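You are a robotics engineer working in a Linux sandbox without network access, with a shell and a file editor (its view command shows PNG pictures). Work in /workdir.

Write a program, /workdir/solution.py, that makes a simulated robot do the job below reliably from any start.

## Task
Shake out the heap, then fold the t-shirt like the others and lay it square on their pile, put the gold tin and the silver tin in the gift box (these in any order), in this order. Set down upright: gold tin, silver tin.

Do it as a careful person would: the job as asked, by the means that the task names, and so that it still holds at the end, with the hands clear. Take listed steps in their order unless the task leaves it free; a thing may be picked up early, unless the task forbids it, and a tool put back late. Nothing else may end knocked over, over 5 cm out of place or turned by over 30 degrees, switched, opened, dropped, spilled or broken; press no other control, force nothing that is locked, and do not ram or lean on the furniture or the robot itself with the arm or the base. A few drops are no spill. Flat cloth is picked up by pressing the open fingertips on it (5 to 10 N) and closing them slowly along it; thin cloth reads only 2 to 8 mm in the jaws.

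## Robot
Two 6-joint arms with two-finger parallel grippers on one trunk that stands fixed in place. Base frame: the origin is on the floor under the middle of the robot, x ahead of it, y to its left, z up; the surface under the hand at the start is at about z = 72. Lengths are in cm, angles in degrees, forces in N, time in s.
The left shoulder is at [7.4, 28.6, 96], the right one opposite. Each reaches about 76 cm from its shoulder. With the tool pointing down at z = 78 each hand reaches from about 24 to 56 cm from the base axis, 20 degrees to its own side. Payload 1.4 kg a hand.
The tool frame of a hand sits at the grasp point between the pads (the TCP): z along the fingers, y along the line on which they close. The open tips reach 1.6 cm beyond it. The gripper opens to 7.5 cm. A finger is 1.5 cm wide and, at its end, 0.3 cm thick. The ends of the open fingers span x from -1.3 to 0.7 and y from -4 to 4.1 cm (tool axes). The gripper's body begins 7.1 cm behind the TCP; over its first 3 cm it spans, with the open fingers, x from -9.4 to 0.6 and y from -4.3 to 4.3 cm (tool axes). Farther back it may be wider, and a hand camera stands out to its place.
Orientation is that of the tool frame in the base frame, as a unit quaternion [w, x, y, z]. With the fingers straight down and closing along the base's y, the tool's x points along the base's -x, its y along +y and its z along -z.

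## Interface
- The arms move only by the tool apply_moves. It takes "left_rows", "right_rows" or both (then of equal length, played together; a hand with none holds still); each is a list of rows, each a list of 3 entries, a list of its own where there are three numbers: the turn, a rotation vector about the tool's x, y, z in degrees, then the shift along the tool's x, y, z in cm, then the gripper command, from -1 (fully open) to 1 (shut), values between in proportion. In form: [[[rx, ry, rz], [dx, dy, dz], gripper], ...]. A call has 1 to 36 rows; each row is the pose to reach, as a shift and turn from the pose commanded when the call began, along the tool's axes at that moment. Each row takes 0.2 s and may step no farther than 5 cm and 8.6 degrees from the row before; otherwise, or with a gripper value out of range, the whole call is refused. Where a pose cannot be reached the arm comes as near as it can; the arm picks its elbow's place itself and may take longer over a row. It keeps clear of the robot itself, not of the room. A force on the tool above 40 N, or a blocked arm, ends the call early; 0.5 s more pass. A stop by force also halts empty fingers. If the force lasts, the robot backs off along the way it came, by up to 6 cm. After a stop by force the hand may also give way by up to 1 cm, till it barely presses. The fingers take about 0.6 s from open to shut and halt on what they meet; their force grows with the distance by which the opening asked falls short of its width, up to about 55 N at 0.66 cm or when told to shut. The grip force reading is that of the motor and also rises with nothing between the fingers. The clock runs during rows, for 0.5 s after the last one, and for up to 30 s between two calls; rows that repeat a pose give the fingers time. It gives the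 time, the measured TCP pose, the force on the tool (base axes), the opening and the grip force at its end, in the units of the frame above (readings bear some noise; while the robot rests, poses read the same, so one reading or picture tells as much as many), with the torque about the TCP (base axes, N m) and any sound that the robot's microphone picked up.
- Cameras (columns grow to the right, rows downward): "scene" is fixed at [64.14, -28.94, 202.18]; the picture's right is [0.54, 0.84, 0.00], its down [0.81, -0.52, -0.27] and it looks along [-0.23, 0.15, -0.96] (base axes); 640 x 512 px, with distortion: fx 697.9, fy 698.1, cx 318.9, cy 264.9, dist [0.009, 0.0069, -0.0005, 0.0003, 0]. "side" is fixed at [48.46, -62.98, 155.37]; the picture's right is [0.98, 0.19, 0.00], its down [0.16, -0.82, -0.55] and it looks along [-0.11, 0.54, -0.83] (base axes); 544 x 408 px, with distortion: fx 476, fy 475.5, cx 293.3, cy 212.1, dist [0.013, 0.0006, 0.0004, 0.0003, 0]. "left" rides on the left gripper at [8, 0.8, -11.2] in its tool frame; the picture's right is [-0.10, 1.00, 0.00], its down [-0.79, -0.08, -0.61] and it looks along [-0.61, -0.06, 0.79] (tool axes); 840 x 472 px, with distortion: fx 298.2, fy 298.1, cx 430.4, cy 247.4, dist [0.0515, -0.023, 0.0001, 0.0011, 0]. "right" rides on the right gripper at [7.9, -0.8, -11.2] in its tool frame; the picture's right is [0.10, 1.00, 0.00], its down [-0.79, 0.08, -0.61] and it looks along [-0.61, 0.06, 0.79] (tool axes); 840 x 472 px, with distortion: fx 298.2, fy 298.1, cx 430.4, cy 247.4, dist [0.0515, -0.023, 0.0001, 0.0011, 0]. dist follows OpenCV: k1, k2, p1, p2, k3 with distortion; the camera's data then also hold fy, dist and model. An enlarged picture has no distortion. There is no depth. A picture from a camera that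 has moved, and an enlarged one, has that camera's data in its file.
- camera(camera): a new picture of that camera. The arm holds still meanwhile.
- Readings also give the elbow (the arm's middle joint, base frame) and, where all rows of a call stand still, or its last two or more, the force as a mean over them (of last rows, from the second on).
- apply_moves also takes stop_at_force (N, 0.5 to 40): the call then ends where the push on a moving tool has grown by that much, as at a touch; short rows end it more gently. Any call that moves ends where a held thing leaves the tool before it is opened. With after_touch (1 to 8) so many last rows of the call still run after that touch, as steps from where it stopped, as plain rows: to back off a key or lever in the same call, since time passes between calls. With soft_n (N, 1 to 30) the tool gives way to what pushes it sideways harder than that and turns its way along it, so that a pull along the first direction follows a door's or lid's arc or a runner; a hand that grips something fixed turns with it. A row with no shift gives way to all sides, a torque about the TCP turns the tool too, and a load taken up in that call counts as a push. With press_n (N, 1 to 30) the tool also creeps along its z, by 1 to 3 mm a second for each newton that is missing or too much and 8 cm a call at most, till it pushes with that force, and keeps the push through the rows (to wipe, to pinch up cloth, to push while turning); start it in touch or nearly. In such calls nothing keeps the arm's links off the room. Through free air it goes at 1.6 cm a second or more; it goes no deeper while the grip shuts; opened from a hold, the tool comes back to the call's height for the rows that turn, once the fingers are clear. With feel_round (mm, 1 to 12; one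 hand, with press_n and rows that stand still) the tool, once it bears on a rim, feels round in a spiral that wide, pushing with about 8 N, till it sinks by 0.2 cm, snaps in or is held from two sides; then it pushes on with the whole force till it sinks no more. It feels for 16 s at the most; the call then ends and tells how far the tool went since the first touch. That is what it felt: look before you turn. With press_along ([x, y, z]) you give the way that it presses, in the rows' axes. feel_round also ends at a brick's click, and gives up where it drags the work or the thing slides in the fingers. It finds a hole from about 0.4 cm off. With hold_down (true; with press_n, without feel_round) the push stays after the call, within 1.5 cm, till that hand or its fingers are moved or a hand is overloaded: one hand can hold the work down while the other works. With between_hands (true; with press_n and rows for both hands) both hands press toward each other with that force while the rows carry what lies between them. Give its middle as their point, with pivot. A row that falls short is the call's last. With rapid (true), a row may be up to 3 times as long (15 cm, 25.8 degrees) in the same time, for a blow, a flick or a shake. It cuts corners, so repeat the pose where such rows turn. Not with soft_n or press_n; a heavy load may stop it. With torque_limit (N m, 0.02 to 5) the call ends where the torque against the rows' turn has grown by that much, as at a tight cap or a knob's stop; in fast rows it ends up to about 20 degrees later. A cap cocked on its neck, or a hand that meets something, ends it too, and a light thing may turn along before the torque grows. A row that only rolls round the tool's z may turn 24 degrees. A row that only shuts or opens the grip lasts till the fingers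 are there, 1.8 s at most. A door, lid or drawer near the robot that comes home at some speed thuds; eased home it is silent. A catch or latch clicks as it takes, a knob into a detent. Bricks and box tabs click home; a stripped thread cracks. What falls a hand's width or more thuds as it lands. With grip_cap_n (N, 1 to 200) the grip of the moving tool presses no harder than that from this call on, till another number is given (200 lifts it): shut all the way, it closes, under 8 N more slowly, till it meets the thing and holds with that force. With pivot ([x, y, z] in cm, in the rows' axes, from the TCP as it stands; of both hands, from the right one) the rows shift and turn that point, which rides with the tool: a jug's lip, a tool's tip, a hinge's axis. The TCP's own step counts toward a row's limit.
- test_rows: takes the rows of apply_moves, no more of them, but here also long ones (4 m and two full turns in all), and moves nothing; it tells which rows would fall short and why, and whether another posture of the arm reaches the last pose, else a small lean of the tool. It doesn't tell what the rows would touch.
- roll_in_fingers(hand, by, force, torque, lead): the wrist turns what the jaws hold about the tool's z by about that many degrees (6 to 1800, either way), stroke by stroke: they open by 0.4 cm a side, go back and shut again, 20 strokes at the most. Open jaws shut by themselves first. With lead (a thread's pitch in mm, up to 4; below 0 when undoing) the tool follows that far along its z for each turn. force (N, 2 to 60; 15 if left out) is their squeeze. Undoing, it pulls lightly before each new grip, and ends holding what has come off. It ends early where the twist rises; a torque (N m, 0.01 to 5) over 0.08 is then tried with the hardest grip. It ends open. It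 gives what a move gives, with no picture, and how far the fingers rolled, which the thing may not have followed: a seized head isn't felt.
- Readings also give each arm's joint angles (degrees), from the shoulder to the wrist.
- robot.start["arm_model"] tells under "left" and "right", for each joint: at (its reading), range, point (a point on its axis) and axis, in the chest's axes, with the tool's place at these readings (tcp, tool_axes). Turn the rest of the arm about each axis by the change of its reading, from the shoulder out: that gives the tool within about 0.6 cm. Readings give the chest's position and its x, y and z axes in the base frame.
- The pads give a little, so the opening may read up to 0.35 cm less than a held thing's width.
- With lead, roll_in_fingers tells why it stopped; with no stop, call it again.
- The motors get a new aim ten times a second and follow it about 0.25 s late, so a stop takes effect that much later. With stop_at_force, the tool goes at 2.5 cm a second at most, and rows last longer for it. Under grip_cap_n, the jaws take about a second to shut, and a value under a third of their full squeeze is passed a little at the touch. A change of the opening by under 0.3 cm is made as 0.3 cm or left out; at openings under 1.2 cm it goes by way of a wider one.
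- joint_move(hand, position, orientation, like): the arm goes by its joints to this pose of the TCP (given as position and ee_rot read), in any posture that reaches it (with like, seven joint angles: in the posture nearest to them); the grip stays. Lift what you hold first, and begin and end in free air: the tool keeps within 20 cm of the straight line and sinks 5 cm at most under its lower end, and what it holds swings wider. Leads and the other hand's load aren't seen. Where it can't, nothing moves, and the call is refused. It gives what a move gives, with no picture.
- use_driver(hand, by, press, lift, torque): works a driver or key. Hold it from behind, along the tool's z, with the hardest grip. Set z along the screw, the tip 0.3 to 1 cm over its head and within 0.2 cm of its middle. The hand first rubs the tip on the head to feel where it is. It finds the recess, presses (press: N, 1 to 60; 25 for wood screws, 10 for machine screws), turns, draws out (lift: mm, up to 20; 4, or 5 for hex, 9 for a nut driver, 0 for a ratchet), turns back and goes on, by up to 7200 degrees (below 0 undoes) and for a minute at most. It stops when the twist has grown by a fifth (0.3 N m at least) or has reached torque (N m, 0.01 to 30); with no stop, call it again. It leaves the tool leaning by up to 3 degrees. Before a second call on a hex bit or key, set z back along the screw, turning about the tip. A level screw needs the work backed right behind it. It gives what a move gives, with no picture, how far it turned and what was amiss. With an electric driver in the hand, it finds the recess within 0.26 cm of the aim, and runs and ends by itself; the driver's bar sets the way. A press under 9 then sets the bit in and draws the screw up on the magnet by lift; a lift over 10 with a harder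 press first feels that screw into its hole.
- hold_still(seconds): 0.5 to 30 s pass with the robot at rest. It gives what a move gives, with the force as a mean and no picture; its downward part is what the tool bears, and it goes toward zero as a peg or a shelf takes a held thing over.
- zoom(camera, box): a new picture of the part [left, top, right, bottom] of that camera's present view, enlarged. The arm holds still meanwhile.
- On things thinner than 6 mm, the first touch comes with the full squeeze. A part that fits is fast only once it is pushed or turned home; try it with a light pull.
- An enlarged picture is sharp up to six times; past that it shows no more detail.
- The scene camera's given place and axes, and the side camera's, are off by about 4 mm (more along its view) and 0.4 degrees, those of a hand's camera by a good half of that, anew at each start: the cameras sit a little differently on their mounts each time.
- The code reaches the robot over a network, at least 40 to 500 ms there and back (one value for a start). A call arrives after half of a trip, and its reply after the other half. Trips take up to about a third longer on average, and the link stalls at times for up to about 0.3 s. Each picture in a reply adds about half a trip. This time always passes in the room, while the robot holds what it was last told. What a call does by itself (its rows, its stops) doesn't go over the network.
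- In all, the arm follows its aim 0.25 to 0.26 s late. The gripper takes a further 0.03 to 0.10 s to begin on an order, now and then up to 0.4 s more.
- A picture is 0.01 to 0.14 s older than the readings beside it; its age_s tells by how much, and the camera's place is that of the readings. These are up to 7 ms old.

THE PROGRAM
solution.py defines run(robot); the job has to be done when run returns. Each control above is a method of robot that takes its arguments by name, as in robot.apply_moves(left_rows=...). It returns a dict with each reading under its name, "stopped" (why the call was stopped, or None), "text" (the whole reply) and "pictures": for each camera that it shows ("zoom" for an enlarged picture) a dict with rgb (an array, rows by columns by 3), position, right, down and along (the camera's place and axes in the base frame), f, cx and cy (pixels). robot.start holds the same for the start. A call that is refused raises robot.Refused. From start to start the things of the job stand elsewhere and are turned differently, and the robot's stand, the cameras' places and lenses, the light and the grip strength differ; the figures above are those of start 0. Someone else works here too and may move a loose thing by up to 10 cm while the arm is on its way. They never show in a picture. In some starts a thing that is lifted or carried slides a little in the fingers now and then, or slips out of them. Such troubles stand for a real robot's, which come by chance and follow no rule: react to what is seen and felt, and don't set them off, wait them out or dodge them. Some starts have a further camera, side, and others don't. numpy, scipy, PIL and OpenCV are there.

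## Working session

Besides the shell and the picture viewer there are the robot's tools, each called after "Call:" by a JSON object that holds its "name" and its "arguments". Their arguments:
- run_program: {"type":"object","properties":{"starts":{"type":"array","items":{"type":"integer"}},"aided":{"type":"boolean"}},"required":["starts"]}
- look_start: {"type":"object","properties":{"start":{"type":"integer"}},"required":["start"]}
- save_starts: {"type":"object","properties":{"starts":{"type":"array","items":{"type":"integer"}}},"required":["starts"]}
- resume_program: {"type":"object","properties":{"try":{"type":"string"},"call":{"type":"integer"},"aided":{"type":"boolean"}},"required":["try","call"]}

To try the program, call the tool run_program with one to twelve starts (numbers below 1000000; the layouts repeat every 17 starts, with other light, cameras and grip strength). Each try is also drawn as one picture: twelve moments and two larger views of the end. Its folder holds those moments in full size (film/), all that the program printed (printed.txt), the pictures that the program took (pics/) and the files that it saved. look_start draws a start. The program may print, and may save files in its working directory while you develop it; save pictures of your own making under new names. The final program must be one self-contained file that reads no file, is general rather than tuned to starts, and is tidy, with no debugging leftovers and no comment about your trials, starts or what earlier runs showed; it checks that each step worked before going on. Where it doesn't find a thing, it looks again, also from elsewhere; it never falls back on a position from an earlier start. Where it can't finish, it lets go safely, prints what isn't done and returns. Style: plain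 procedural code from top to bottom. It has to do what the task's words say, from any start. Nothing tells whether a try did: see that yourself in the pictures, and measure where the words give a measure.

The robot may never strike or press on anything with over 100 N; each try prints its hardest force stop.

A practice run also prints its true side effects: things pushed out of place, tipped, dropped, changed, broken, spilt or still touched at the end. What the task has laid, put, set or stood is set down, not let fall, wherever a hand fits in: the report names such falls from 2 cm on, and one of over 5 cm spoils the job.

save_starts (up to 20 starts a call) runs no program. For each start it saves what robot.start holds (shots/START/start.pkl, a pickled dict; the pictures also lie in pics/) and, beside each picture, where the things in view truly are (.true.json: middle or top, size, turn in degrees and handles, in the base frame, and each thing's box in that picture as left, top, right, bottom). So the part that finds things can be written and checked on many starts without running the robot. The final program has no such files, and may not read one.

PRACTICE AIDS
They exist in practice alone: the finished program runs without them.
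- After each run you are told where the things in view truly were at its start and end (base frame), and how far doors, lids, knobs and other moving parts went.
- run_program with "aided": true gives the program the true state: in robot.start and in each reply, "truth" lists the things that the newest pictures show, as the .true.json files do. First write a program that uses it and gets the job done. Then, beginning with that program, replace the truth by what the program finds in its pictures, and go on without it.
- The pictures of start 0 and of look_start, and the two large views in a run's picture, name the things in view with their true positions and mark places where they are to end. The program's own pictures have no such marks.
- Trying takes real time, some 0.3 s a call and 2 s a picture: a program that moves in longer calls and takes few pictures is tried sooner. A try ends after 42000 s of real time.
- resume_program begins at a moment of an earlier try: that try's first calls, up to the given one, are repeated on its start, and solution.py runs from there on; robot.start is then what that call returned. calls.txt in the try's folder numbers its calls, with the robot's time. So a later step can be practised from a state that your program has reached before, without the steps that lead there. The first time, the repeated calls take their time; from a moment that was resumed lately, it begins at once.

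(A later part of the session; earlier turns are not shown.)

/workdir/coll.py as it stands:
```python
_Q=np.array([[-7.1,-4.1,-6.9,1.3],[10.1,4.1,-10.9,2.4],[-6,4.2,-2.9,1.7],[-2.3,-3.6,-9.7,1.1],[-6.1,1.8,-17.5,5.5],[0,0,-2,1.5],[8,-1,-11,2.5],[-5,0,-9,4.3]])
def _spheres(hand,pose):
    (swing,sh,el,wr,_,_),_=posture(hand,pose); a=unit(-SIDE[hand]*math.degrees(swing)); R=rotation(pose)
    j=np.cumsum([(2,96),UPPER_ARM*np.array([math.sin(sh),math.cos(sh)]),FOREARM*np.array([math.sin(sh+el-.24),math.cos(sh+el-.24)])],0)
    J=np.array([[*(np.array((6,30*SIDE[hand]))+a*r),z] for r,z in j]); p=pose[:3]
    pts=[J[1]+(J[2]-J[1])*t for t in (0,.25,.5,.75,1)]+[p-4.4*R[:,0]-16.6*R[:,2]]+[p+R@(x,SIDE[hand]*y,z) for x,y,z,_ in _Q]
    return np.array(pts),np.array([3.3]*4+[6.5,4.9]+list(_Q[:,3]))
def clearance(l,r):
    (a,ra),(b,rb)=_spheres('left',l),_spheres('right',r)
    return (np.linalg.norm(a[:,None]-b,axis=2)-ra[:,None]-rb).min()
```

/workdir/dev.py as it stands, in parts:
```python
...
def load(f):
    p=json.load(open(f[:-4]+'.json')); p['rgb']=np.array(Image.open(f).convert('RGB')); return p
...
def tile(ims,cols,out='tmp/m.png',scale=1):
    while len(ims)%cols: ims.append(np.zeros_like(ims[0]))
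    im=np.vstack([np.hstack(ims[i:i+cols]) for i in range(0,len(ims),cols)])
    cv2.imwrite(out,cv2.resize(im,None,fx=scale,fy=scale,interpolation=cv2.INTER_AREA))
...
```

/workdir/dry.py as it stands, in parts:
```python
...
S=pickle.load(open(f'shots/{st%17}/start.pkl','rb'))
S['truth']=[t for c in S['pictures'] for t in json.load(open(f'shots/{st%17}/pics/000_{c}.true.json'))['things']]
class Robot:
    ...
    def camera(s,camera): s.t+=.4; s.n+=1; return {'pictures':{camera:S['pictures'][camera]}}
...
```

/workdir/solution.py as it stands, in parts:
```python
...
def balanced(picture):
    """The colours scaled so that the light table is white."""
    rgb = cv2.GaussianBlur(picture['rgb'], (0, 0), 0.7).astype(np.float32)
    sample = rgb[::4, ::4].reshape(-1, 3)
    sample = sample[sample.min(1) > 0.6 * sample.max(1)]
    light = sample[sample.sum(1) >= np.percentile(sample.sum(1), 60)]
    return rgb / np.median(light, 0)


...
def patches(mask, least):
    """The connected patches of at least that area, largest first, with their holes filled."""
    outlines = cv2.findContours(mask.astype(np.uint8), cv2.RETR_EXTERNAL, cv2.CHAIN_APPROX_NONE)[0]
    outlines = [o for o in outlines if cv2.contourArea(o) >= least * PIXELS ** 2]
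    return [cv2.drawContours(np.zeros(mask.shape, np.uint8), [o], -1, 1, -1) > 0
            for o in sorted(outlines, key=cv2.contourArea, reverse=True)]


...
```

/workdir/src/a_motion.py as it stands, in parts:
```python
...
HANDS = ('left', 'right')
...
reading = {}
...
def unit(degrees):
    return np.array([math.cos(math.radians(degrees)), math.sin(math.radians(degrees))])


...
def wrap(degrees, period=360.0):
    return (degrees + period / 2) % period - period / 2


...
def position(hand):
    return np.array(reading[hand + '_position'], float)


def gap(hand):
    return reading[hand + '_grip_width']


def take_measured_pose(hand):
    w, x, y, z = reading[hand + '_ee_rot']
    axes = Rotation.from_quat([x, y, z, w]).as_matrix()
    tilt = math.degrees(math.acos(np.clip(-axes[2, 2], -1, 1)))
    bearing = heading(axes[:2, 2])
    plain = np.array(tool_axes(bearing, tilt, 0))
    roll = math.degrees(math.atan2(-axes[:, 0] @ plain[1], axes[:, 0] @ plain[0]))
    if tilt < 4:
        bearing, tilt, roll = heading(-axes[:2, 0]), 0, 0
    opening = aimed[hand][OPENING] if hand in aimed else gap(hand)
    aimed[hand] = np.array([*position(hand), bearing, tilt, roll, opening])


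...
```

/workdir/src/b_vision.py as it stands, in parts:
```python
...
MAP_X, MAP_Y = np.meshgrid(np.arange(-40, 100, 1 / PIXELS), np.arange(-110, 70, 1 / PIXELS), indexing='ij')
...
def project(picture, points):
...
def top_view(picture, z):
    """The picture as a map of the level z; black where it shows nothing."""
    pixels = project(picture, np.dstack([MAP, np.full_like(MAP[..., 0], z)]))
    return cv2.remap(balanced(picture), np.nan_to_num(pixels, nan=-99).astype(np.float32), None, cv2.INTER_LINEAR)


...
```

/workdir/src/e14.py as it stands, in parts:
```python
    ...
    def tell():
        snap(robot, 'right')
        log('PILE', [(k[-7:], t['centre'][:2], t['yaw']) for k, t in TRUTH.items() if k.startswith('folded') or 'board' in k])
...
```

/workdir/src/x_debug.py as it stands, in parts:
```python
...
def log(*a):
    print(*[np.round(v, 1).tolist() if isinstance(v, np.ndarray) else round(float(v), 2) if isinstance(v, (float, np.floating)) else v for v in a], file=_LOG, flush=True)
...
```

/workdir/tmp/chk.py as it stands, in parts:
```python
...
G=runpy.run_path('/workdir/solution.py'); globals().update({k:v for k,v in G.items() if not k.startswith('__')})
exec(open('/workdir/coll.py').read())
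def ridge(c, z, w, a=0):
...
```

```bash
cd /workdir; python3 - <<'E'
exec(open('dev.py').read())
R={0:(39,24),1:(34,29),2:(34,34),3:(34,34),4:(34,19),5:(39,39),6:(39,29),7:(39,24),8:(39,19),9:(29,34),10:(39,29),11:(44,19),12:(29,24),13:(39,19),14:(34,29),15:(39,29)}
for n in sorted(int(d) for d in os.listdir('shots')):
    if n%17==16: continue
    t=json.load(open(f'shots/{n}/pics/000_scene.true.json')); t=t if isinstance(t,list) else t['things']
    tr=[x for x in t if x['name']=='gift tray'][0]
    p=load(f'shots/{n}/pics/000_scene.png'); v=top_view(p,72.5).sum(2)>0
    far=[int(MAP_X[:,int((y+110)*4)][v[:,int((y+110)*4)]].max()) if v[:,int((y+110)*4)].any() else 0 for y in (10,0,-17,-34,-45)]
    print(n,n%17,'edge',R[n%17][0]-11,'tray',tr['centre'][:2],tr['yaw'],'far',far,'side' if glob.glob(f'shots/{n}/pics/*side.png') else '')
E
```

```text
0 0 edge 28 tray [47.9, -5.5] -113.0 far [98, 92, 81, 70, 63] side
1 1 edge 23 tray [40.6, 0.3] -102.0 far [88, 88, 87, 86, 76] side
2 2 edge 23 tray [40.9, 5.0] -102.0 far [79, 81, 76, 70, 67] side
3 3 edge 23 tray [40.8, 6.2] -88.0 far [58, 67, 83, 78, 70] side
4 4 edge 23 tray [41.4, -9.3] -98.0 far [61, 60, 59, 58, 57] side
5 5 edge 28 tray [47.6, 9.3] -79.0 far [79, 76, 70, 64, 60] side
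6 6 edge 28 tray [44.1, 2.3] -94.0 far [94, 99, 92, 70, 55] side
7 7 edge 28 tray [47.2, -6.6] -110.0 far [78, 74, 68, 61, 57] side
8 8 edge 28 tray [45.5, -6.1] -84.0 far [99, 99, 99, 98, 96] side
9 9 edge 18 tray [35.5, 9.1] -81.0 far [52, 62, 80, 70, 63] side
10 10 edge 28 tray [45.1, 1.7] -83.0 far [99, 99, 99, 99, 97] side
11 11 edge 33 tray [50.3, -9.5] -90.0 far [85, 83, 80, 77, 75] side
12 12 edge 18 tray [36.4, -6.1] -111.0 far [86, 98, 84, 66, 55] side
13 13 edge 28 tray [45.7, -9.2] -101.0 far [96, 99, 99, 86, 71] side
14 14 edge 23 tray [42.9, 1.1] -76.0 far [99, 99, 99, 99, 89] side
15 15 edge 28 tray [44.1, 2.5] -90.0 far [73, 82, 95, 99, 90] side
17 0 edge 28 tray [47.9, -5.5] -113.0 far [99, 99, 99, 92, 74] side
18 1 edge 23 tray [40.6, 0.3] -102.0 far [66, 70, 76, 83, 87] side
19 2 edge 23 tray [40.9, 5.0] -102.0 far [86, 78, 65, 53, 44] side
21 4 edge 23 tray [41.4, -9.3] -98.0 far [82, 84, 88, 92, 80] side
24 7 edge 28 tray [47.2, -6.6] -110.0 far [99, 99, 99, 87, 70] side
25 8 edge 28 tray [45.5, -6.1] -84.0 far [70, 79, 94, 99, 97] side
26 9 edge 18 tray [35.5, 9.1] -81.0 far [86, 88, 91, 63, 37] sideTraceback (most recent call last):
  File "<stdin>", line 6, in <module>
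IndexError: list index out of range
```

```bash
cd /workdir && grep -h "truly, at the end" runs/008_start*/printed.txt 2>/dev/null | head -3; cat runs/008_start1/printed.txt | head; for s in 1 6 11; do sed -n 1,14p runs/008_start$s/log.txt | cut -c1-170; echo; done; python3 - <<'E'
exec(open('dev.py').read())
ims=[]
for n in (0,2,4,5,7,8,9,10,11,12,13,14,15,17,18,19,21,24):
    t=json.load(open(f'shots/{n}/pics/000_scene.true.json')); t=t if isinstance(t,list) else t['things']
    tr=[x for x in t if x['name']=='gift tray'][0]; x,y=map(round,tr['centre'][:2])
    p=load(f'shots/{n}/pics/000_scene.png')
    X_,Y_=np.meshgrid(np.arange(x+17,x-17,-1/8),np.arange(y+13,y-13,-1/8),indexing='ij')
    px=project(p,np.dstack([X_,Y_,np.full_like(X_,78.2)]))
    ims.append(cv2.remap(p['rgb'],np.nan_to_num(px,nan=-99).astype(np.float32),None,cv2.INTER_CUBIC)[:,:,::-1].copy())
tile(ims,9)
E
```

```text
missed pair
1  t=2.3 real 2 n 8  l [28.0, 40.0, 100.0] b24 t0 err[-0.3, 0.1, -0.3] 0deg F[-1.8, -1.0, -1.0] w7.49 | r [20.0, -56.0, 100.0] b-62 t2 err[-0.1, 0.2, -0.2] 1deg F[-0.9, 1
2  camera scene [[39, -41, 72], [44, -37, 72], [56, -40, 72], [48, -43, 72]] neck [46.7, -41.1, 79.6] open 0.17
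3  camera side
4  t=7.1 real 7 n 17  l [27.6, 3.1, 86.0] b-12 t0 err[0.2, 0.2, 0.5] 1deg F[-0.5, 1.8, -1.2] w3.00
5  t=8.5 real 7 n 3  l [27.6, 3.1, 77.0] b-12 t0 err[0.4, -0.6, 0.3] 1deg F[0.1, -0.7, 0.9] w3.00
6  t=10.3 real 10 n 2 stopped in row 1 (left hand): the force on the tool changed by as much as was asked; the commanded pose now lies on the row's line, as far along as 
    TEXT time: 10.3 | left_position: [27.55, 2.99, 75.87] | left_ee_rot: [-0.001, 0.776, 0.631, 0.0] | left_ft_force: [-0.9, -0.4, 0.7] | left_torque: [-0.02, 0.0, -0.02]
7  t=12.2 real 11 n 5  l [27.6, 3.0, 76.0] b-12 t0 err[0.1, -0.1, -0.0] 0deg F[0.1, 0.5, -0.1] w0.00
8  t=16.5 real 16 n 18  l [46.0, 25.0, 76.5] b0 t0 err[-0.0, -0.3, -0.0] 0deg F[2.1, 0.1, -0.6] w0.00
9 let_go t=21.6 real 20 n 20  l [28.0, 40.0, 100.0] b24 t0 err[0.1, 0.1, 0.0] 1deg F[0.8, -0.8, -0.6] w3.50
10 see camera scene [[39, -41, 72], [44, -37, 72], [56, -40, 72], [48, -43, 72]] neck [46.7, -41.1, 79.6] open 0.17
tray [45.3, 0.1, 72.5] -110.0 wanted [59.3, 25.0]
11  t=24.2 real 23 n 7  r [45.2, -38.9, 90.0] b-13 t0 err[-0.3, 0.4, 0.2] 1deg F[-2.0, 1.2, -0.1] w4.03
12  t=25.9 real 41 n 5  r [45.2, -38.9, 77.5] b-13 t0 err[0.6, 0.0, 0.5] 1deg F[-0.8, -0.9, 1.3] w4.03

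1  t=2.4 real 2 n 9  l [28.0, 40.0, 100.0] b24 t0 err[0.0, 0.1, 0.0] 1deg F[0.9, 0.2, -0.3] w7.50 | r [20.0, -56.0, 100.0] b-62 t2 err[-0.1, -0.1, -0.3] 0deg F[0.3, 1.2, 
2  camera scene [[53, -31, 72], [55, -39, 74], [43, -40, 72], [60, -32, 72]] neck [47.9, -47.2, 72.3] open 0.16
3  camera side
4  t=6.1 real 6 n 15  l [30.8, 3.2, 86.0] b-4 t0 err[-0.1, 0.2, 0.1] 1deg F[-1.6, 1.4, -0.1] w3.00
5  t=7.1 real 7 n 2  l [30.8, 3.2, 77.0] b-4 t0 err[0.3, -0.3, -0.0] 1deg F[0.2, -0.2, 1.0] w3.00
6  t=9.4 real 9 n 2 stopped in row 2 (left hand): the force on the tool changed by as much as was asked; the commanded pose now lies on the row's line, as far along as th
    TEXT time: 9.4 | left_position: [30.99, 2.88, 74.34] | left_ee_rot: [0.007, 0.729, 0.684, -0.001] | left_ft_force: [0.6, -1.3, 1.2] | left_torque: [0.02, -0.02, -0.01
7  t=11.1 real 12 n 5  l [31.0, 2.9, 74.4] b-4 t0 err[-0.2, 0.2, -0.0] 1deg F[0.4, 0.2, 0.5] w0.25
8  t=13.7 real 16 n 19 stopped in row 8 (left hand): the held thing left the tool; the commanded pose is now the measured one l [51.0, 25.0, 74.9] b0 t0 err[-5.6, -18.0, 
    TEXT time: 13.7 | left_position: [45.36, 6.97, 76.33] | left_ee_rot: [0.014, 0.712, 0.702, 0.001] | left_ft_force: [0.2, -0.7, 0.3] | left_torque: [-0.04, 0.0, 0.02] 
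9 let_go t=18.7 real 20 n 20  l [28.0, 40.0, 100.0] b24 t0 err[-0.4, 0.6, -1.5] 1deg F[0.3, 0.4, -1.2] w3.51
10 see camera scene [[53, -31, 72], [55, -39, 74], [43, -40, 72], [60, -32, 72]] neck [47.9, -47.2, 72.3] open 0.16
tray [53.1, 3.7, 72.5] -97.0 wanted [64.3, 25.0]
11  t=21.3 real 23 n 9  r [52.7, -37.9, 90.0] b-10 t8 err[-0.4, 0.1, 0.6] 0deg F[-1.0, 0.4, -0.6] w3.99

1  t=2.4 real 2 n 9  l [28.0, 40.0, 100.0] b24 t0 err[0.0, -0.0, -0.4] 1deg F[-1.1, -0.4, -0.5] w7.49 | r [20.0, -56.0, 100.0] b-62 t2 err[-0.1, 0.2, -0.2] 1deg F[-1.3, 2
2  camera scene [[56, -54, 72], [54, -46, 74], [66, -46, 72], [49, -52, 72]] neck [61.1, -37.8, 72.3] open 0.17
3  camera side
4  t=7.0 real 7 n 15  l [37.0, -9.5, 86.0] b0 t12 err[0.3, -0.2, 1.0] 2deg F[-0.5, 1.6, -0.2] w2.94
5  t=8.2 real 8 n 3  l [37.0, -9.5, 77.0] b0 t6 err[-0.1, -0.2, 0.5] 2deg F[0.5, -1.1, 0.9] w2.94
6  t=11.0 real 10 n 2 stopped in row 2 (left hand): the force on the tool changed by as much as was asked; the commanded pose now lies on the row's line, as far along as 
    TEXT time: 11.0 | left_position: [37.08, -9.7, 74.31] | left_ee_rot: [0.05, 0.705, 0.706, 0.041] | left_ft_force: [-0.7, -0.4, -0.1] | left_torque: [-0.02, -0.02, 0.0
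7  t=13.3 real 13 n 5  l [37.1, -9.7, 74.4] b0 t6 err[-0.4, 0.1, 0.0] 1deg F[1.1, -0.5, 3.1] w0.29
8  t=18.2 real 21 n 21  l [56.0, 15.0, 74.9] b0 t6 err[-0.0, -0.6, -0.4] 2deg F[0.6, -0.4, -1.5] w0.26
9 let_go t=23.1 real 24 n 20  l [28.0, 40.0, 100.0] b24 t0 err[0.1, 0.3, -1.3] 2deg F[1.5, 0.7, 0.3] w3.56
10 see camera scene [[56, -54, 72], [54, -46, 74], [66, -46, 72], [49, -52, 72]] neck [61.1, -37.8, 72.3] open 0.17
tray [69.0, 13.1, 72.6] -92.0 wanted [69.3, 15.0]
11  t=26.0 real 27 n 9  r [56.3, -47.1, 90.0] b-19 t20 err[-0.1, 0.1, 0.6] 1deg F[-0.7, 1.1, 0.6] w3.98
12  t=27.6 real 50 n 5  r [56.3, -47.1, 77.5] b-19 t14 err[0.1, 0.0, 0.5] 1deg F[-0.2, -0.2, 0.8] w3.98
```

View /workdir/tmp/m.png

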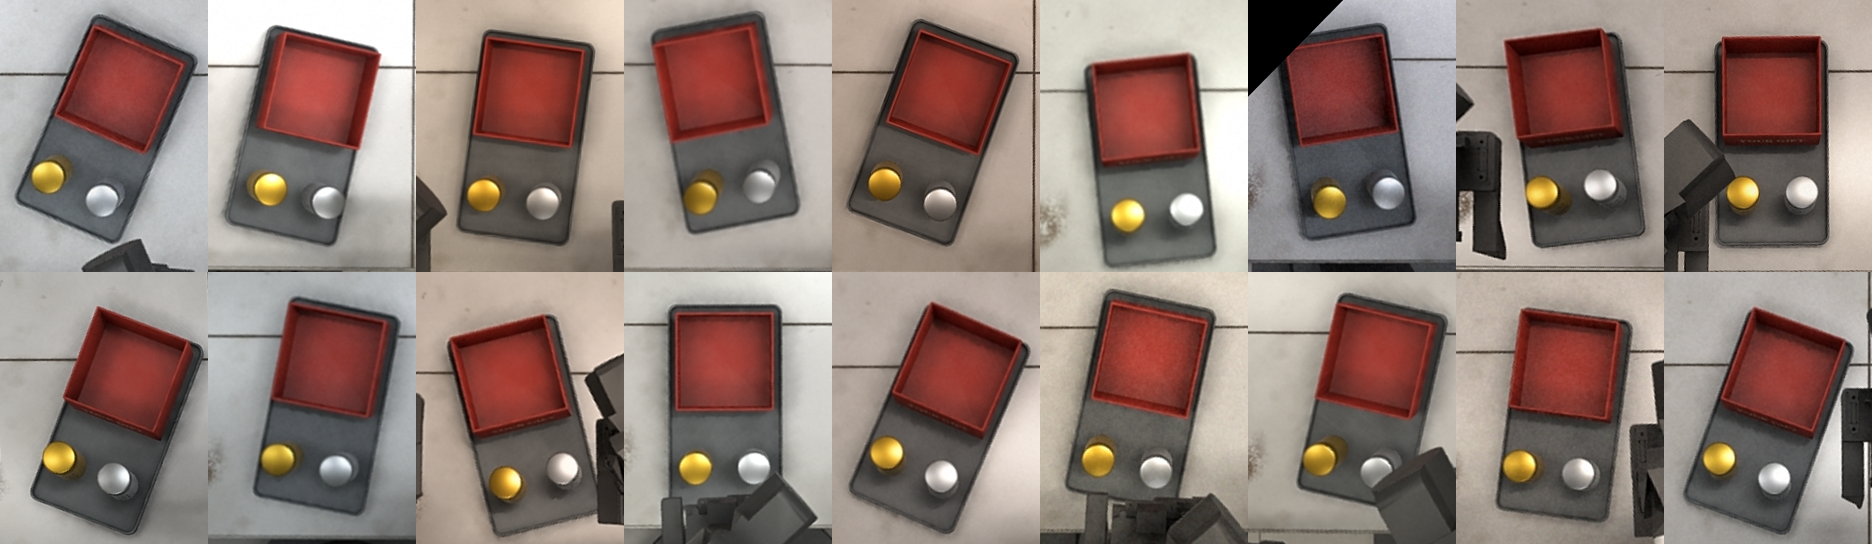

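```bash
cd /workdir && cat > tmp/t.py <<'E'
exec(open('dev.py').read())
ims=[]
def cam(p,hand):
    q=dict(p); s=1 if hand=='left' else -1
    q.update(position=[8 if s>0 else 7.9,0.8*s,-11.2],right=[-0.1*s,0.995,0],down=[-0.79,-0.08*s,-0.61],along=[-0.61,-0.06*s,0.79]); return q
for f,hand,w in (('shots/5/pics/000_left.png','left',7.5),('shots/9/pics/000_right.png','right',7.5),('runs/028_start11/pics/139_left.png','left',0.47),('runs/028_start11/pics/140_right.png','right',0.44)):
    p=load(f); q=cam(p,hand); im=p['rgb'][:,:,::-1].copy()
    parts=[[(x,s*(w/2+y),z) for x,y,z in ((0.9,-0.2,1.9),(0.9,0.6,1.9),(-1.5,-0.2,1.9),(1,3.7,-5),(1,-0.3,-6),(-5,-0.3,-4),(-3,3.7,-4))] for s in (1,-1)]
    parts.append([(x,s*y,z) for s in (1,-1) for x,y,z in ((1,5.2,-6.3),(1,5.2,-10),(-6,5.2,-4))])
    for P in parts:
        u=project(q,np.array(P)); u=u[~np.isnan(u).any(1)]
        cv2.polylines(im,[cv2.convexHull(np.int32(u))],True,(0,255,0),1)
    ims.append(im)
tile(ims,2,scale=0.8)
E
python3 tmp/t.py
```

```text
(no output)
```

View /workdir/tmp/m.png

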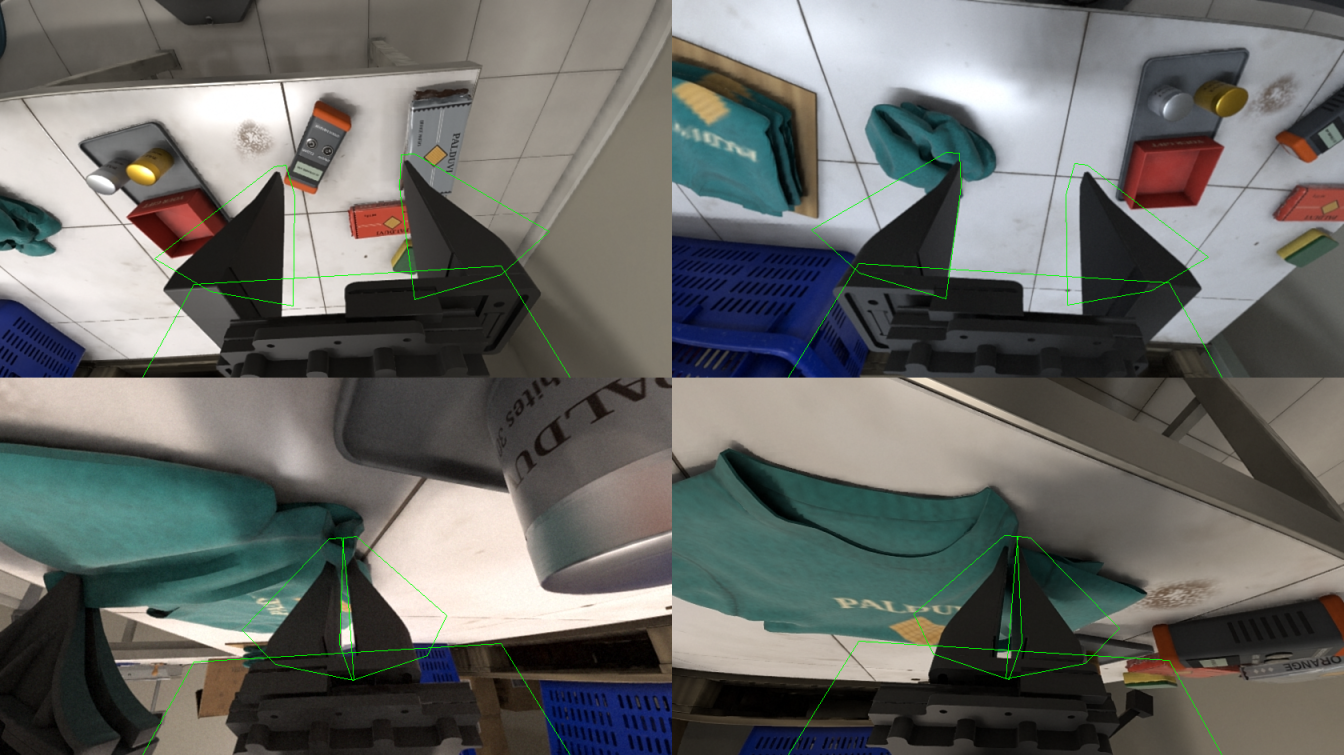

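```bash
cd /workdir && mkdir -p old && cp src/b_vision.py src/b2_fit.py src/c_cloth.py dev.py old/ && mv src/e*.py old/ && cat > src/b_vision.py <<'E'


# ------------------------------------------------------------------ vision
# Pictures are redrawn as maps of a level plane; what a camera doesn't show is NaN.

PIXELS = 4
MAP_X, MAP_Y = np.meshgrid(np.arange(-40, 100, 1 / PIXELS), np.arange(-110, 70, 1 / PIXELS), indexing='ij')
MAP = np.stack([MAP_X, MAP_Y], -1).astype(np.float32)


def turned(points, degrees):
    c, s = unit(degrees)
    return np.asarray(points, float) @ np.array([[c, s], [-s, c]])


def distance(a, b):
    return np.linalg.norm(np.asarray(a)[..., :2] - np.asarray(b)[..., :2], axis=-1)


def project(picture, points):
    offset = np.asarray(points, np.float32) - np.float32(picture['position'])
    depth = offset @ np.float32(picture['along'])
    depth = np.where(depth < 1, np.nan, depth)
    x, y = offset @ np.float32(picture['right']) / depth, offset @ np.float32(picture['down']) / depth
    k1, k2, p1, p2, k3 = picture.get('dist', (0, 0, 0, 0, 0))
    r2 = x * x + y * y
    scale = np.where(r2 > 3.2, np.nan, 1 + r2 * (k1 + r2 * (k2 + r2 * k3)))
    u = x * scale + 2 * p1 * x * y + p2 * (r2 + 2 * x * x)
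    v = y * scale + p1 * (r2 + 2 * y * y) + 2 * p2 * x * y
    return np.stack([picture['cx'] + picture['f'] * u, picture['cy'] + picture.get('fy', picture['f']) * v], -1)


def balanced(rgb):
    """The colours scaled so that the light table is white."""
    rgb = cv2.GaussianBlur(rgb, (0, 0), 0.7).astype(np.float32)
    some = rgb[::4, ::4].reshape(-1, 3)
    some = some[some.min(1) > 0.6 * some.max(1)]
    return rgb / np.median(some[some.sum(1) >= np.percentile(some.sum(1), 60)], 0)


def blank_gripper(picture, hand):
    half = gap(hand) / 2
    finger = [(0.9, -0.2, 1.9), (0.9, 0.5, 1.9), (-1.5, -0.2, 1.9), (1, 3.4, -5), (1, -0.3, -6), (-5, -0.3, -4)]
    parts = [[(x, side * (half + y), z) for x, y, z in finger] for side in (1, -1)]
    parts.append([(x, side * max(4.6, half + 3.2), z) for side in (1, -1) for x, z in ((1, -5.8), (-1, -9), (-6, -4))])
    for part in parts:
        pixels = project(picture, position(hand) + np.array(part) @ measured_axes(hand).T)
        outline = cv2.convexHull(np.int32(pixels[~np.isnan(pixels).any(1)]))
        cv2.fillConvexPoly(picture['colour'], outline, (np.nan,) * 3)


def snap(robot, camera):
    picture = dict(robot.camera(camera=camera)['pictures'][camera])
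    picture['colour'] = balanced(picture['rgb'])
    if camera in HANDS:
        blank_gripper(picture, camera)
    return picture


def top_view(picture, z):
    pixels = project(picture, np.dstack([MAP, np.full_like(MAP[..., 0], z)]))
    return cv2.remap(picture['colour'], np.nan_to_num(pixels, nan=-99).astype(np.float32), None, cv2.INTER_LINEAR,
                     borderValue=(np.nan,) * 3)


def known(view):
    return ~np.isnan(view[..., 0])


def teal(view):
    r, g, b = np.moveaxis(view, -1, 0)
    return (g - r > 0.18 * (g + r)) & (b > 0.8 * g) & (b < 1.2 * g) & (g > 0.05)


def red(view):
    r, g, b = np.moveaxis(view, -1, 0)
    return (r > 1.7 * g) & (r > 1.7 * b) & (g < 1.45 * b) & (r > 0.12)


def ochre(view):
    """The gold tin, the wooden board and the badge on the shirts."""
    r, g, b = np.moveaxis(view, -1, 0)
    return (r > 1.45 * b) & (g > 1.2 * b) & (r > 1.03 * g) & (r < 1.7 * g) & (r > 0.15)


def pale(view, least=0.6):
    return (view.min(-1) > 0.75 * view.max(-1)) & (view.mean(-1) > least)


def morph(mask, operation, radius):
    size = 2 * int(round(radius * PIXELS)) + 1
    disc = cv2.getStructuringElement(cv2.MORPH_ELLIPSE, (size, size))
    return cv2.morphologyEx(mask.astype(np.uint8), operation, disc) > 0


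def patches(mask, least):
    """The connected patches of at least that area, largest first, with their holes filled."""
    outlines = cv2.findContours(mask.astype(np.uint8), cv2.RETR_EXTERNAL, cv2.CHAIN_APPROX_NONE)[0]
    outlines = [o for o in outlines if cv2.contourArea(o) >= least * PIXELS ** 2]
    return [cv2.drawContours(np.zeros(mask.shape, np.uint8), [o], -1, 1, -1) > 0
            for o in sorted(outlines, key=cv2.contourArea, reverse=True)]


def sample(image, points):
    index = np.round((np.asarray(points) - MAP[0, 0]) * PIXELS).astype(int)
    return image[np.clip(index[..., 0], 0, image.shape[0] - 1), np.clip(index[..., 1], 0, image.shape[1] - 1)]


def grid(reach):
    steps = np.arange(-int(reach * PIXELS), int(reach * PIXELS) + 1) / PIXELS
    return np.stack(np.meshgrid(steps, steps, indexing='ij'), -1)


def depth_in(points, centre, angle, size):
    """How far the points lie inside a rectangle; below zero outside it."""
    return np.min(np.array(size) / 2 - abs(turned(points - np.asarray(centre), -angle)), -1)


def fit_rectangle(score, size, near, reach, angles):
    """The centre, angle and quality of the rectangle with most score just inside its border and least outside."""
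    offsets = grid(int(math.hypot(*size) / 2 + 2))
    near = np.round(np.asarray(near[:2], float) * PIXELS) / PIXELS
    window = np.nan_to_num(sample(score, near + grid(offsets.max() + reach))).astype(np.float32)

    def best_at(angle):
        depth = depth_in(offsets, (0, 0), angle, size)
        kernel = np.float32(np.clip(3 * depth, -1, 1) * np.clip(1.5 - abs(depth), 0, 1))
        response = cv2.matchTemplate(window, kernel, cv2.TM_CCORR) / abs(kernel).sum()
        return near + grid(reach).reshape(-1, 2)[response.argmax()], float(angle), float(response.max())

    rough = max(map(best_at, angles), key=lambda fit: fit[2])
    return max(map(best_at, rough[1] + np.arange(-3, 3.1, 0.5)), key=lambda fit: fit[2])


# ------------------------------------------------------ tray, box and tins

TRAY_SIZE, TRAY_FLOOR = (27.0, 15.0), 72.4
BOX_SIZE, BOX_FLOOR, BOX_RIM = (12.5, 12.5), 72.8, 77.4
TIN_RADIUS, TIN_HEIGHT = 2.05, 5.8


def footprint(picture, colour, low, high):
    """1 under an upright thing of this colour, -1 beside it and 0 where the picture doesn't tell."""
    views = [top_view(picture, z) for z in (low, high)]
    beside = (known(views[0]) & ~colour(views[0])) | (known(views[1]) & ~colour(views[1]))
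    return (colour(views[0]) & colour(views[1])).astype(np.float32) - beside


def find_box(picture, near=None):
    score = footprint(picture, red, TRAY_FLOOR + 0.2, BOX_RIM)
    guesses = [MAP[patch].mean(0) for patch in patches(score > 0, 40)[:4]] if near is None else [near]
    fits = [fit_rectangle(score, BOX_SIZE, guess, 11, range(-45, 45, 5)) for guess in guesses]
    best = max(fits, key=lambda fit: fit[2], default=None)
    return best if best and best[2] > (0.62 if near is None else 0.35) else None


def find_tray(picture, near, angles):
    view = top_view(picture, TRAY_FLOOR + 0.3)
    around = view.mean(-1)[(distance(MAP, near) < 24) & pale(view, 0.3)]
    light = np.percentile(around, 70) if len(around) else 1
    score = np.clip((0.68 - view.mean(-1) / light) / 0.15, -1, 1) * (view.min(-1) > 0.6 * view.max(-1))
    fit = fit_rectangle(score, TRAY_SIZE, near, 12, angles)
    return fit if fit[2] > 0.25 else None


def find_tin(picture, kind, near, reach, foot=TRAY_FLOOR):
    """The middle of the round lid of the gold or the silver tin, or None."""
    view = top_view(picture, foot + TIN_HEIGHT)
    spots = np.round(np.asarray(near[:2]) * PIXELS) / PIXELS + grid(reach)
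    shades = cv2.GaussianBlur(np.log(view + 0.1), (0, 0), 0.8)
    slopes = np.stack(np.gradient(shades, axis=(0, 1)), -1)
    colour = ochre(view) if kind == 'gold' else pale(view, 0.42)
    roundness, share = 0, 0
    for angle in range(0, 360, 15):
        slope = np.nan_to_num(sample(slopes, spots + TIN_RADIUS * unit(angle)))
        across, along = (np.linalg.norm(slope @ unit(angle + turn), axis=-1) for turn in (0, 90))
        roundness = roundness + (across - along) / (np.hypot(across, along) + 0.06) / 24
        share = share + sample(colour, spots + 1.4 * unit(angle)) / 24
    score = roundness * np.clip(share / 0.6, 0, 1)
    return spots[score > 0.93 * score.max()].mean(0) if score.max() > 0.22 else None
E
python3 - <<'E'
s=open('/workdir/src/a_motion.py').read()
s=s.replace('''def take_measured_pose(hand):
    w, x, y, z = reading[hand + '_ee_rot']
    axes = Rotation.from_quat([x, y, z, w]).as_matrix()
''','''def measured_axes(hand):
    w, x, y, z = reading[hand + '_ee_rot']
    return Rotation.from_quat([x, y, z, w]).as_matrix()


def take_measured_pose(hand):
    axes = measured_axes(hand)
''')
open('/workdir/src/a_motion.py','w').write(s)
E
cat > dev.py <<'E'
import os,json,glob,sys,pickle
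import numpy as np, cv2
from PIL import Image
for _f in sorted(glob.glob('/workdir/src/[a-e]_*.py')): exec(open(_f).read())
def load(f):
    p=json.load(open(f[:-4]+'.json')); p['rgb']=np.array(Image.open(f).convert('RGB')); p['colour']=balanced(p['rgb']); return p
def truth(n,cam='scene'):
    t=json.load(open(f'/workdir/shots/{n}/pics/000_{cam}.true.json')); t=t if isinstance(t,list) else t['things']
    return {x['name']:x for x in t if 'centre' in x}
SHOTS=sorted(int(d) for d in os.listdir('/workdir/shots'))
def fine(p,z,box,k=12):
    X_,Y_=np.meshgrid(np.arange(box[1],box[0],-1/k),np.arange(box[3],box[2],-1/k),indexing='ij')
    px=project(p,np.dstack([X_,Y_,np.full_like(X_,z)]))
    im=cv2.remap(p['rgb'],np.nan_to_num(px,nan=-99).astype(np.float32),None,cv2.INTER_CUBIC)[:,:,::-1].copy()
    for x in range(int(np.ceil(box[0]/5))*5,box[1],5):
        r=int((box[1]-x)*k); im[min(r,len(im)-1),::4]=(0,0,255); cv2.putText(im,str(x),(0,r),0,0.4,(0,0,255))
    for y in range(int(np.ceil(box[2]/5))*5,box[3],5):
        c=min(int((box[3]-y)*k),im.shape[1]-1); im[::4,c]=(0,0,255); cv2.putText(im,str(y),(c,10),0,0.4,(0,0,255))
    return im
def corners_of(c,a,size): return turned(np.array([(1,1),(1,-1),(-1,-1),(-1,1)])*np.array(size)/2,a)+c
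def show(view,lines=(),masks=(),box=(20,80,-60,25),text='',points=()):
    im=np.clip(np.nan_to_num(view)*215,0,255).astype(np.uint8)[:,:,::-1].copy()
    px=lambda p:(int((p[1]+110)*PIXELS),int((p[0]+40)*PIXELS))
    for m,c in zip(masks,((0,255,255),(255,0,255),(0,128,255))):
        cv2.drawContours(im,cv2.findContours(m.astype(np.uint8),cv2.RETR_LIST,cv2.CHAIN_APPROX_NONE)[0],-1,c,1)
    for P in lines: cv2.polylines(im,[np.array([px(p) for p in P])],True,(0,0,255),1)
    for p in points:
        if p is not None: cv2.circle(im,px(p),3,(0,0,255),-1)
    a,b=px((box[0],box[2])),px((box[1],box[3]))
    im=im[a[1]:b[1],a[0]:b[0]][::-1,::-1].copy()
    cv2.putText(im,text,(2,12),0,0.42,(255,0,0),1); return im
def tile(ims,cols,out='/workdir/tmp/m.png',scale=1):
    h=max(i.shape[0] for i in ims); w=max(i.shape[1] for i in ims)
    ims=[cv2.copyMakeBorder(i,0,h-i.shape[0],0,w-i.shape[1],0) for i in ims]
    while len(ims)%cols: ims.append(np.zeros_like(ims[0]))
    im=np.vstack([np.hstack(ims[i:i+cols]) for i in range(0,len(ims),cols)])
    cv2.imwrite(out,cv2.resize(im,None,fx=scale,fy=scale,interpolation=cv2.INTER_AREA))
exec(open('/workdir/coll.py').read())
E
rm src/b2_fit.py src/c_cloth.py
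cat > tmp/t.py <<'E'
exec(open('dev.py').read())
import time
for n in SHOTS:
    T=truth(n); p=load(f'shots/{n}/pics/000_scene.png'); t0=time.time()
    if 'gift tray' not in T: print(n,'no tray', find_box(p)); continue
    b=find_box(p); s=f'{n} '
    if b is None: print(n,'no box'); continue
    s+='box %s %.0f q%.2f'%(np.round(b[0]-T['gift box']['centre'][:2],1),wrap(b[1]-T['gift box']['yaw'],90),b[2])
    t=find_tray(p,b[0],range(-90,90,5))
    s+=' tray %s %.0f q%.2f'%(np.round(t[0]-T['gift tray']['centre'][:2],1),wrap(t[1]-T['gift tray']['yaw']-90,180),t[2])
    for k in ('gold','silver'):
        g=find_tin(p,k,t[0],22)
        s+=' %s %s'%(k,None if g is None else np.round(g-T[k+' tin']['centre'][:2],1) if k+' tin' in T else 'hidden but found')
    print(s,'%.1fs'%(time.time()-t0))
E
python3 tmp/t.py
```

```text
0 box [0.4 0.4] -0 q0.99 tray [0.4 0.2] -0 q0.74 gold [0.4 0.2] silver [0.4 0.3] 0.7s
1 box [0.2 0.5] 0 q0.95 tray [0.1 0.4] -0 q0.49 gold [0.1 0.4] silver [0.1 0.4] 0.7s
2 box [ 0.  -0.2] -1 q0.98 tray [0.1 0.2] -2 q0.43 gold [ 0.1 -0.1] silver [0.  0.1] 0.7s
3 box [-0.8  0.3] 0 q0.98 tray [-0.5  0.3] 0 q0.47 gold [-0.6  0.2] silver [-0.6  0.2] 0.7s
4 box [-0.9  0.3] 0 q0.94 tray [-0.9  0.3] 0 q0.56 gold [-0.8  0.2] silver [-0.8  0.1] 0.7s
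5 box [0.8 1.1] -0 q0.99 tray [0.6 0.9] -1 q0.65 gold [0.7 0.9] silver [0.7 0.8] 0.7s
6 box [0. 1.] 0 q0.98 tray [-0.1  0.7] 0 q0.54 gold [0.1 0.8] silver [0.1 0.8] 0.7s
7 box [-0.4  0.2] 0 q0.96 tray [-0.5  0.1] 0 q0.69 gold [-0.4  0.1] silver [-0.3  0.1] 0.7sTraceback (most recent call last):
  File "/workdir/tmp/t.py", line 8, in <module>
    s+='box %s %.0f q%.2f'%(np.round(b[0]-T['gift box']['centre'][:2],1),wrap(b[1]-T['gift box']['yaw'],90),b[2])
                                          ~^^^^^^^^^^^^
KeyError: 'gift box'
```

```bash
cd /workdir && sed -i "s/    if 'gift tray' not in T/    if 'gift tray' not in T or 'gift box' not in T/" tmp/t.py && sed -i "s/^def truth(n,cam='scene'):/def truth(n,cam='*'):/; s/    t=json.load(open(f'\/workdir\/shots\/{n}\/pics\/000_{cam}.true.json')); t=t if isinstance(t,list) else t\['things'\]/    t=sum([(lambda j: j if isinstance(j,list) else j['things'])(json.load(open(f))) for f in glob.glob(f'\/workdir\/shots\/{n}\/pics\/000_{cam}.true.json')],[])/" dev.py && python3 tmp/t.py | tail -28
```

```text
7 box [-0.4  0.2] 0 q0.96 tray [-0.5  0.1] 0 q0.69 gold [-0.4  0.1] silver [-0.3  0.1] 0.7s
8 no tray (array([49.75, -6.25]), 5.5, 0.9181702136993408)
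9 box [0.2 0.2] -0 q0.87 tray [0.2 0.2] -0 q0.46 gold [0.2 0. ] silver [0.2 0.2] 0.7s
10 box [0.9 0. ] 0 q0.86 tray [ 0.6 -0.2] 0 q0.57 gold [ 0.9 -0. ] silver [ 0.8 -0. ] 0.7s
11 box [ 0.2 -0.8] 0 q0.93 tray [-0. -1.] 0 q0.56 gold [ 0.2 -1.1] silver [ 0.3 -1.1] 0.7s
12 box [-0.8 -0.3] 0 q0.95 tray [-0.9 -0.2] 0 q0.53 gold [-0.8 -0.5] silver [-0.7 -0.4] 0.7s
13 box [ 0.4 -0.4] 0 q0.98 tray [ 0.5 -0.6] 0 q0.60 gold [ 0.5 -0.5] silver [ 0.7 -0.5] 0.7s
14 box [-1.2  0.1] -0 q0.92 tray [-1.1  0.4] 0 q0.64 gold [-0.9 -0.1] silver [-0.9 -0.1] 0.7s
15 box [-0.1  0. ] 0 q1.00 tray [-0.1  0. ] 0 q0.54 gold [ 0.  -0.1] silver [ 0.  -0.1] 0.7s
16 box [-1.3  0.4] -0 q0.95 tray [-1.4  0.6] -0 q0.42 gold [-1.1  0.1] silver [-1.1  0.3] 0.7s
17 box [ 0.1 -0.6] -0 q0.94 tray [-0.1 -0.5] 0 q0.69 gold [ 0.1 -0.7] silver [-0.  -0.8] 0.7s
18 box [0.2 0.5] 0 q0.97 tray [0.4 0.4] 0 q0.54 gold [0.5 0.2] silver [0.5 0.4] 0.7s
19 box [ 0.  -1.2] -1 q0.97 tray [ 0.1 -1. ] -2 q0.62 gold [ 0.3 -1.1] silver [ 0.4 -1. ] 0.7s
21 box [-0.6  0.8] 0 q0.93 tray [-0.6  0.8] 0 q0.64 gold [-0.6  0.6] silver [-0.6  0.5] 0.7s
24 box [-0.6 -0.1] 0 q0.92 tray [-0.7 -0.2] 0 q0.71 gold [-0.5 -0.3] silver [-0.5 -0.2] 0.7s
25 box [-0.5  0.5] 0 q0.95 tray [-0.2  0.3] 0 q0.60 gold [-0.3  0.3] silver [-0.4  0.3] 0.6s
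26 box [0.2 0. ] 0 q0.79 tray [ 0.5 -0.3] 1 q0.43 gold [ 1.2 -3.4] silver [ 0.4 -0. ] 0.6s
27 no tray (array([50.75,  3.  ]), 7.5, 0.9238362908363342)
28 box [-1.   0.7] 0 q0.92 tray [-1.3  0.8] 0 q0.61 gold [-1.   0.7] silver [-0.9  0.6] 0.6s
29 box [ 0.  -0.6] -0 q0.65 tray [ 0.1 -0.2] 2 q0.41 gold [ 0.1 -0.7] silver [ 0.1 -0.7] 0.6s
30 box [-0.6 -0.9] 0 q0.97 tray [-0.7 -0.8] 0 q0.69 gold [-0.7 -0.9] silver [-0.5 -0.9] 0.6s
31 box [0.  0.1] 0 q0.91 tray [0.1 0.1] 0 q0.61 gold [ 0.2 -0. ] silver [0.4 0. ] 0.7s
33 box [-0.5  0.2] 1 q0.62 tray [-0.7  0.3] -0 q0.32 gold [-0.8  0.1] silver [-0.6 -0.1] 0.7s
34 box [-0.1  0.4] -0 q0.87 tray [-0.4  0.5] -0 q0.64 gold [-0.1  0.2] silver [-0.2  0.2] 0.7s
35 box [0.2 0.5] 0 q0.99 tray [0.4 0.4] -2 q0.48 gold [0.1 0.4] silver [0.2 0.3] 0.7s
36 box [0. 0.] -0 q0.95 tray [-0.1  0. ] 0 q0.69 gold [ 0.2 -0.2] silver [ 0.1 -0.2] 0.7s
37 box [-0.   0.1] -2 q0.96 tray [-0.   0.3] -0 q0.54 gold [0.2 0.3] silver [0.2 0.4] 0.7s
38 box [-0.1 -0.7] 0 q0.94 tray [ 0.1 -0.4] 0 q0.63 gold [ 0.2 -0.7] silver [ 0.2 -0.7] 0.7s
```

```bash
cd /workdir && cat >> src/b_vision.py <<'E'


def find_edge(view, tray):
    """The direction across the table's near edge and the edge's distance from the robot's axis."""
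    shade = np.where(pale(view, 0.2), np.log(view.mean(-1) + 0.05), np.nan)
    along = np.arange(-45, 45, 0.5)[:, None]
    steps = []
    for angle in range(round(tray[1]) - 28, round(tray[1]) + 29):
        across = tray[0] @ unit(angle) + np.arange(-32, -10, 0.25)[:, None, None]
        lines = sample(shade, across * unit(angle) + (along + tray[0] @ unit(angle + 90)) * unit(angle + 90))
        rises = np.clip(np.minimum(lines[6:], lines[5:-1]) - np.maximum(lines[:-6], lines[1:-5]), -0.2, 0.2)
        seam = np.clip(lines[5:-1] - np.fmin(lines[2:-4], lines[3:-3]), 0, 0.2)
        score = np.nansum((rises + seam) * (lines[6:] > -0.35), 1)
        steps.append((score.max(), angle, float(across[score.argmax() + 3, 0, 0])))
    return max(steps)[1:]
E
cat > tmp/t.py <<'E'
exec(open('dev.py').read())
R={0:(39,24),1:(34,29),2:(34,34),3:(34,34),4:(34,19),5:(39,39),6:(39,29),7:(39,24),8:(39,19),9:(29,34),10:(39,29),11:(44,19),12:(29,24),13:(39,19),14:(34,29),15:(39,29),16:(11,0)}
for n in SHOTS:
    p=load(f'shots/{n}/pics/000_scene.png'); b=find_box(p); t=find_tray(p,b[0],range(-90,90,5))
    a,e=find_edge(top_view(p,72),t)
    print(n,(a,round(e-R[n%17][0]+11,1)),end=' | ')
E
python3 tmp/t.py
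```

```text
0 (0, 0.8) | 1 (0, 0.5) | 2 (-1, 0.4) | 3 (0, -0.2) | 4 (-1, -0.1) | 5 (0, 1.2) | 6 (0, 0.5) | 7 (0, 0.2) | 8 (0, -1.2) | 9 (0, 1.0) | 10 (0, 1.2) | 11 (-1, 0.4) | 12 (1, -0.1) | 13 (-1, 1.4) | 14 (0, -0.8) | 15 (0, 0.2) | 16 (-46, 21.9) | 17 (0, 0.2) | 18 (0, 1.0) | 19 (-1, 0.7) | 21 (0, 0.0) | 24 (0, -0.2) | 25 (0, 0.0) | 26 (0, 1.0) | 27 (0, 0.2) | 28 (0, -0.8) | 29 (0, 0.2) | 30 (0, 0.0) | 31 (0, 0.8) | 33 (-44, 23.4) | 34 (0, -0.2) | 35 (0, 0.5) | 36 (0, 0.5) | 37 (0, 1.0) | 38 (0, 1.0) | 
```

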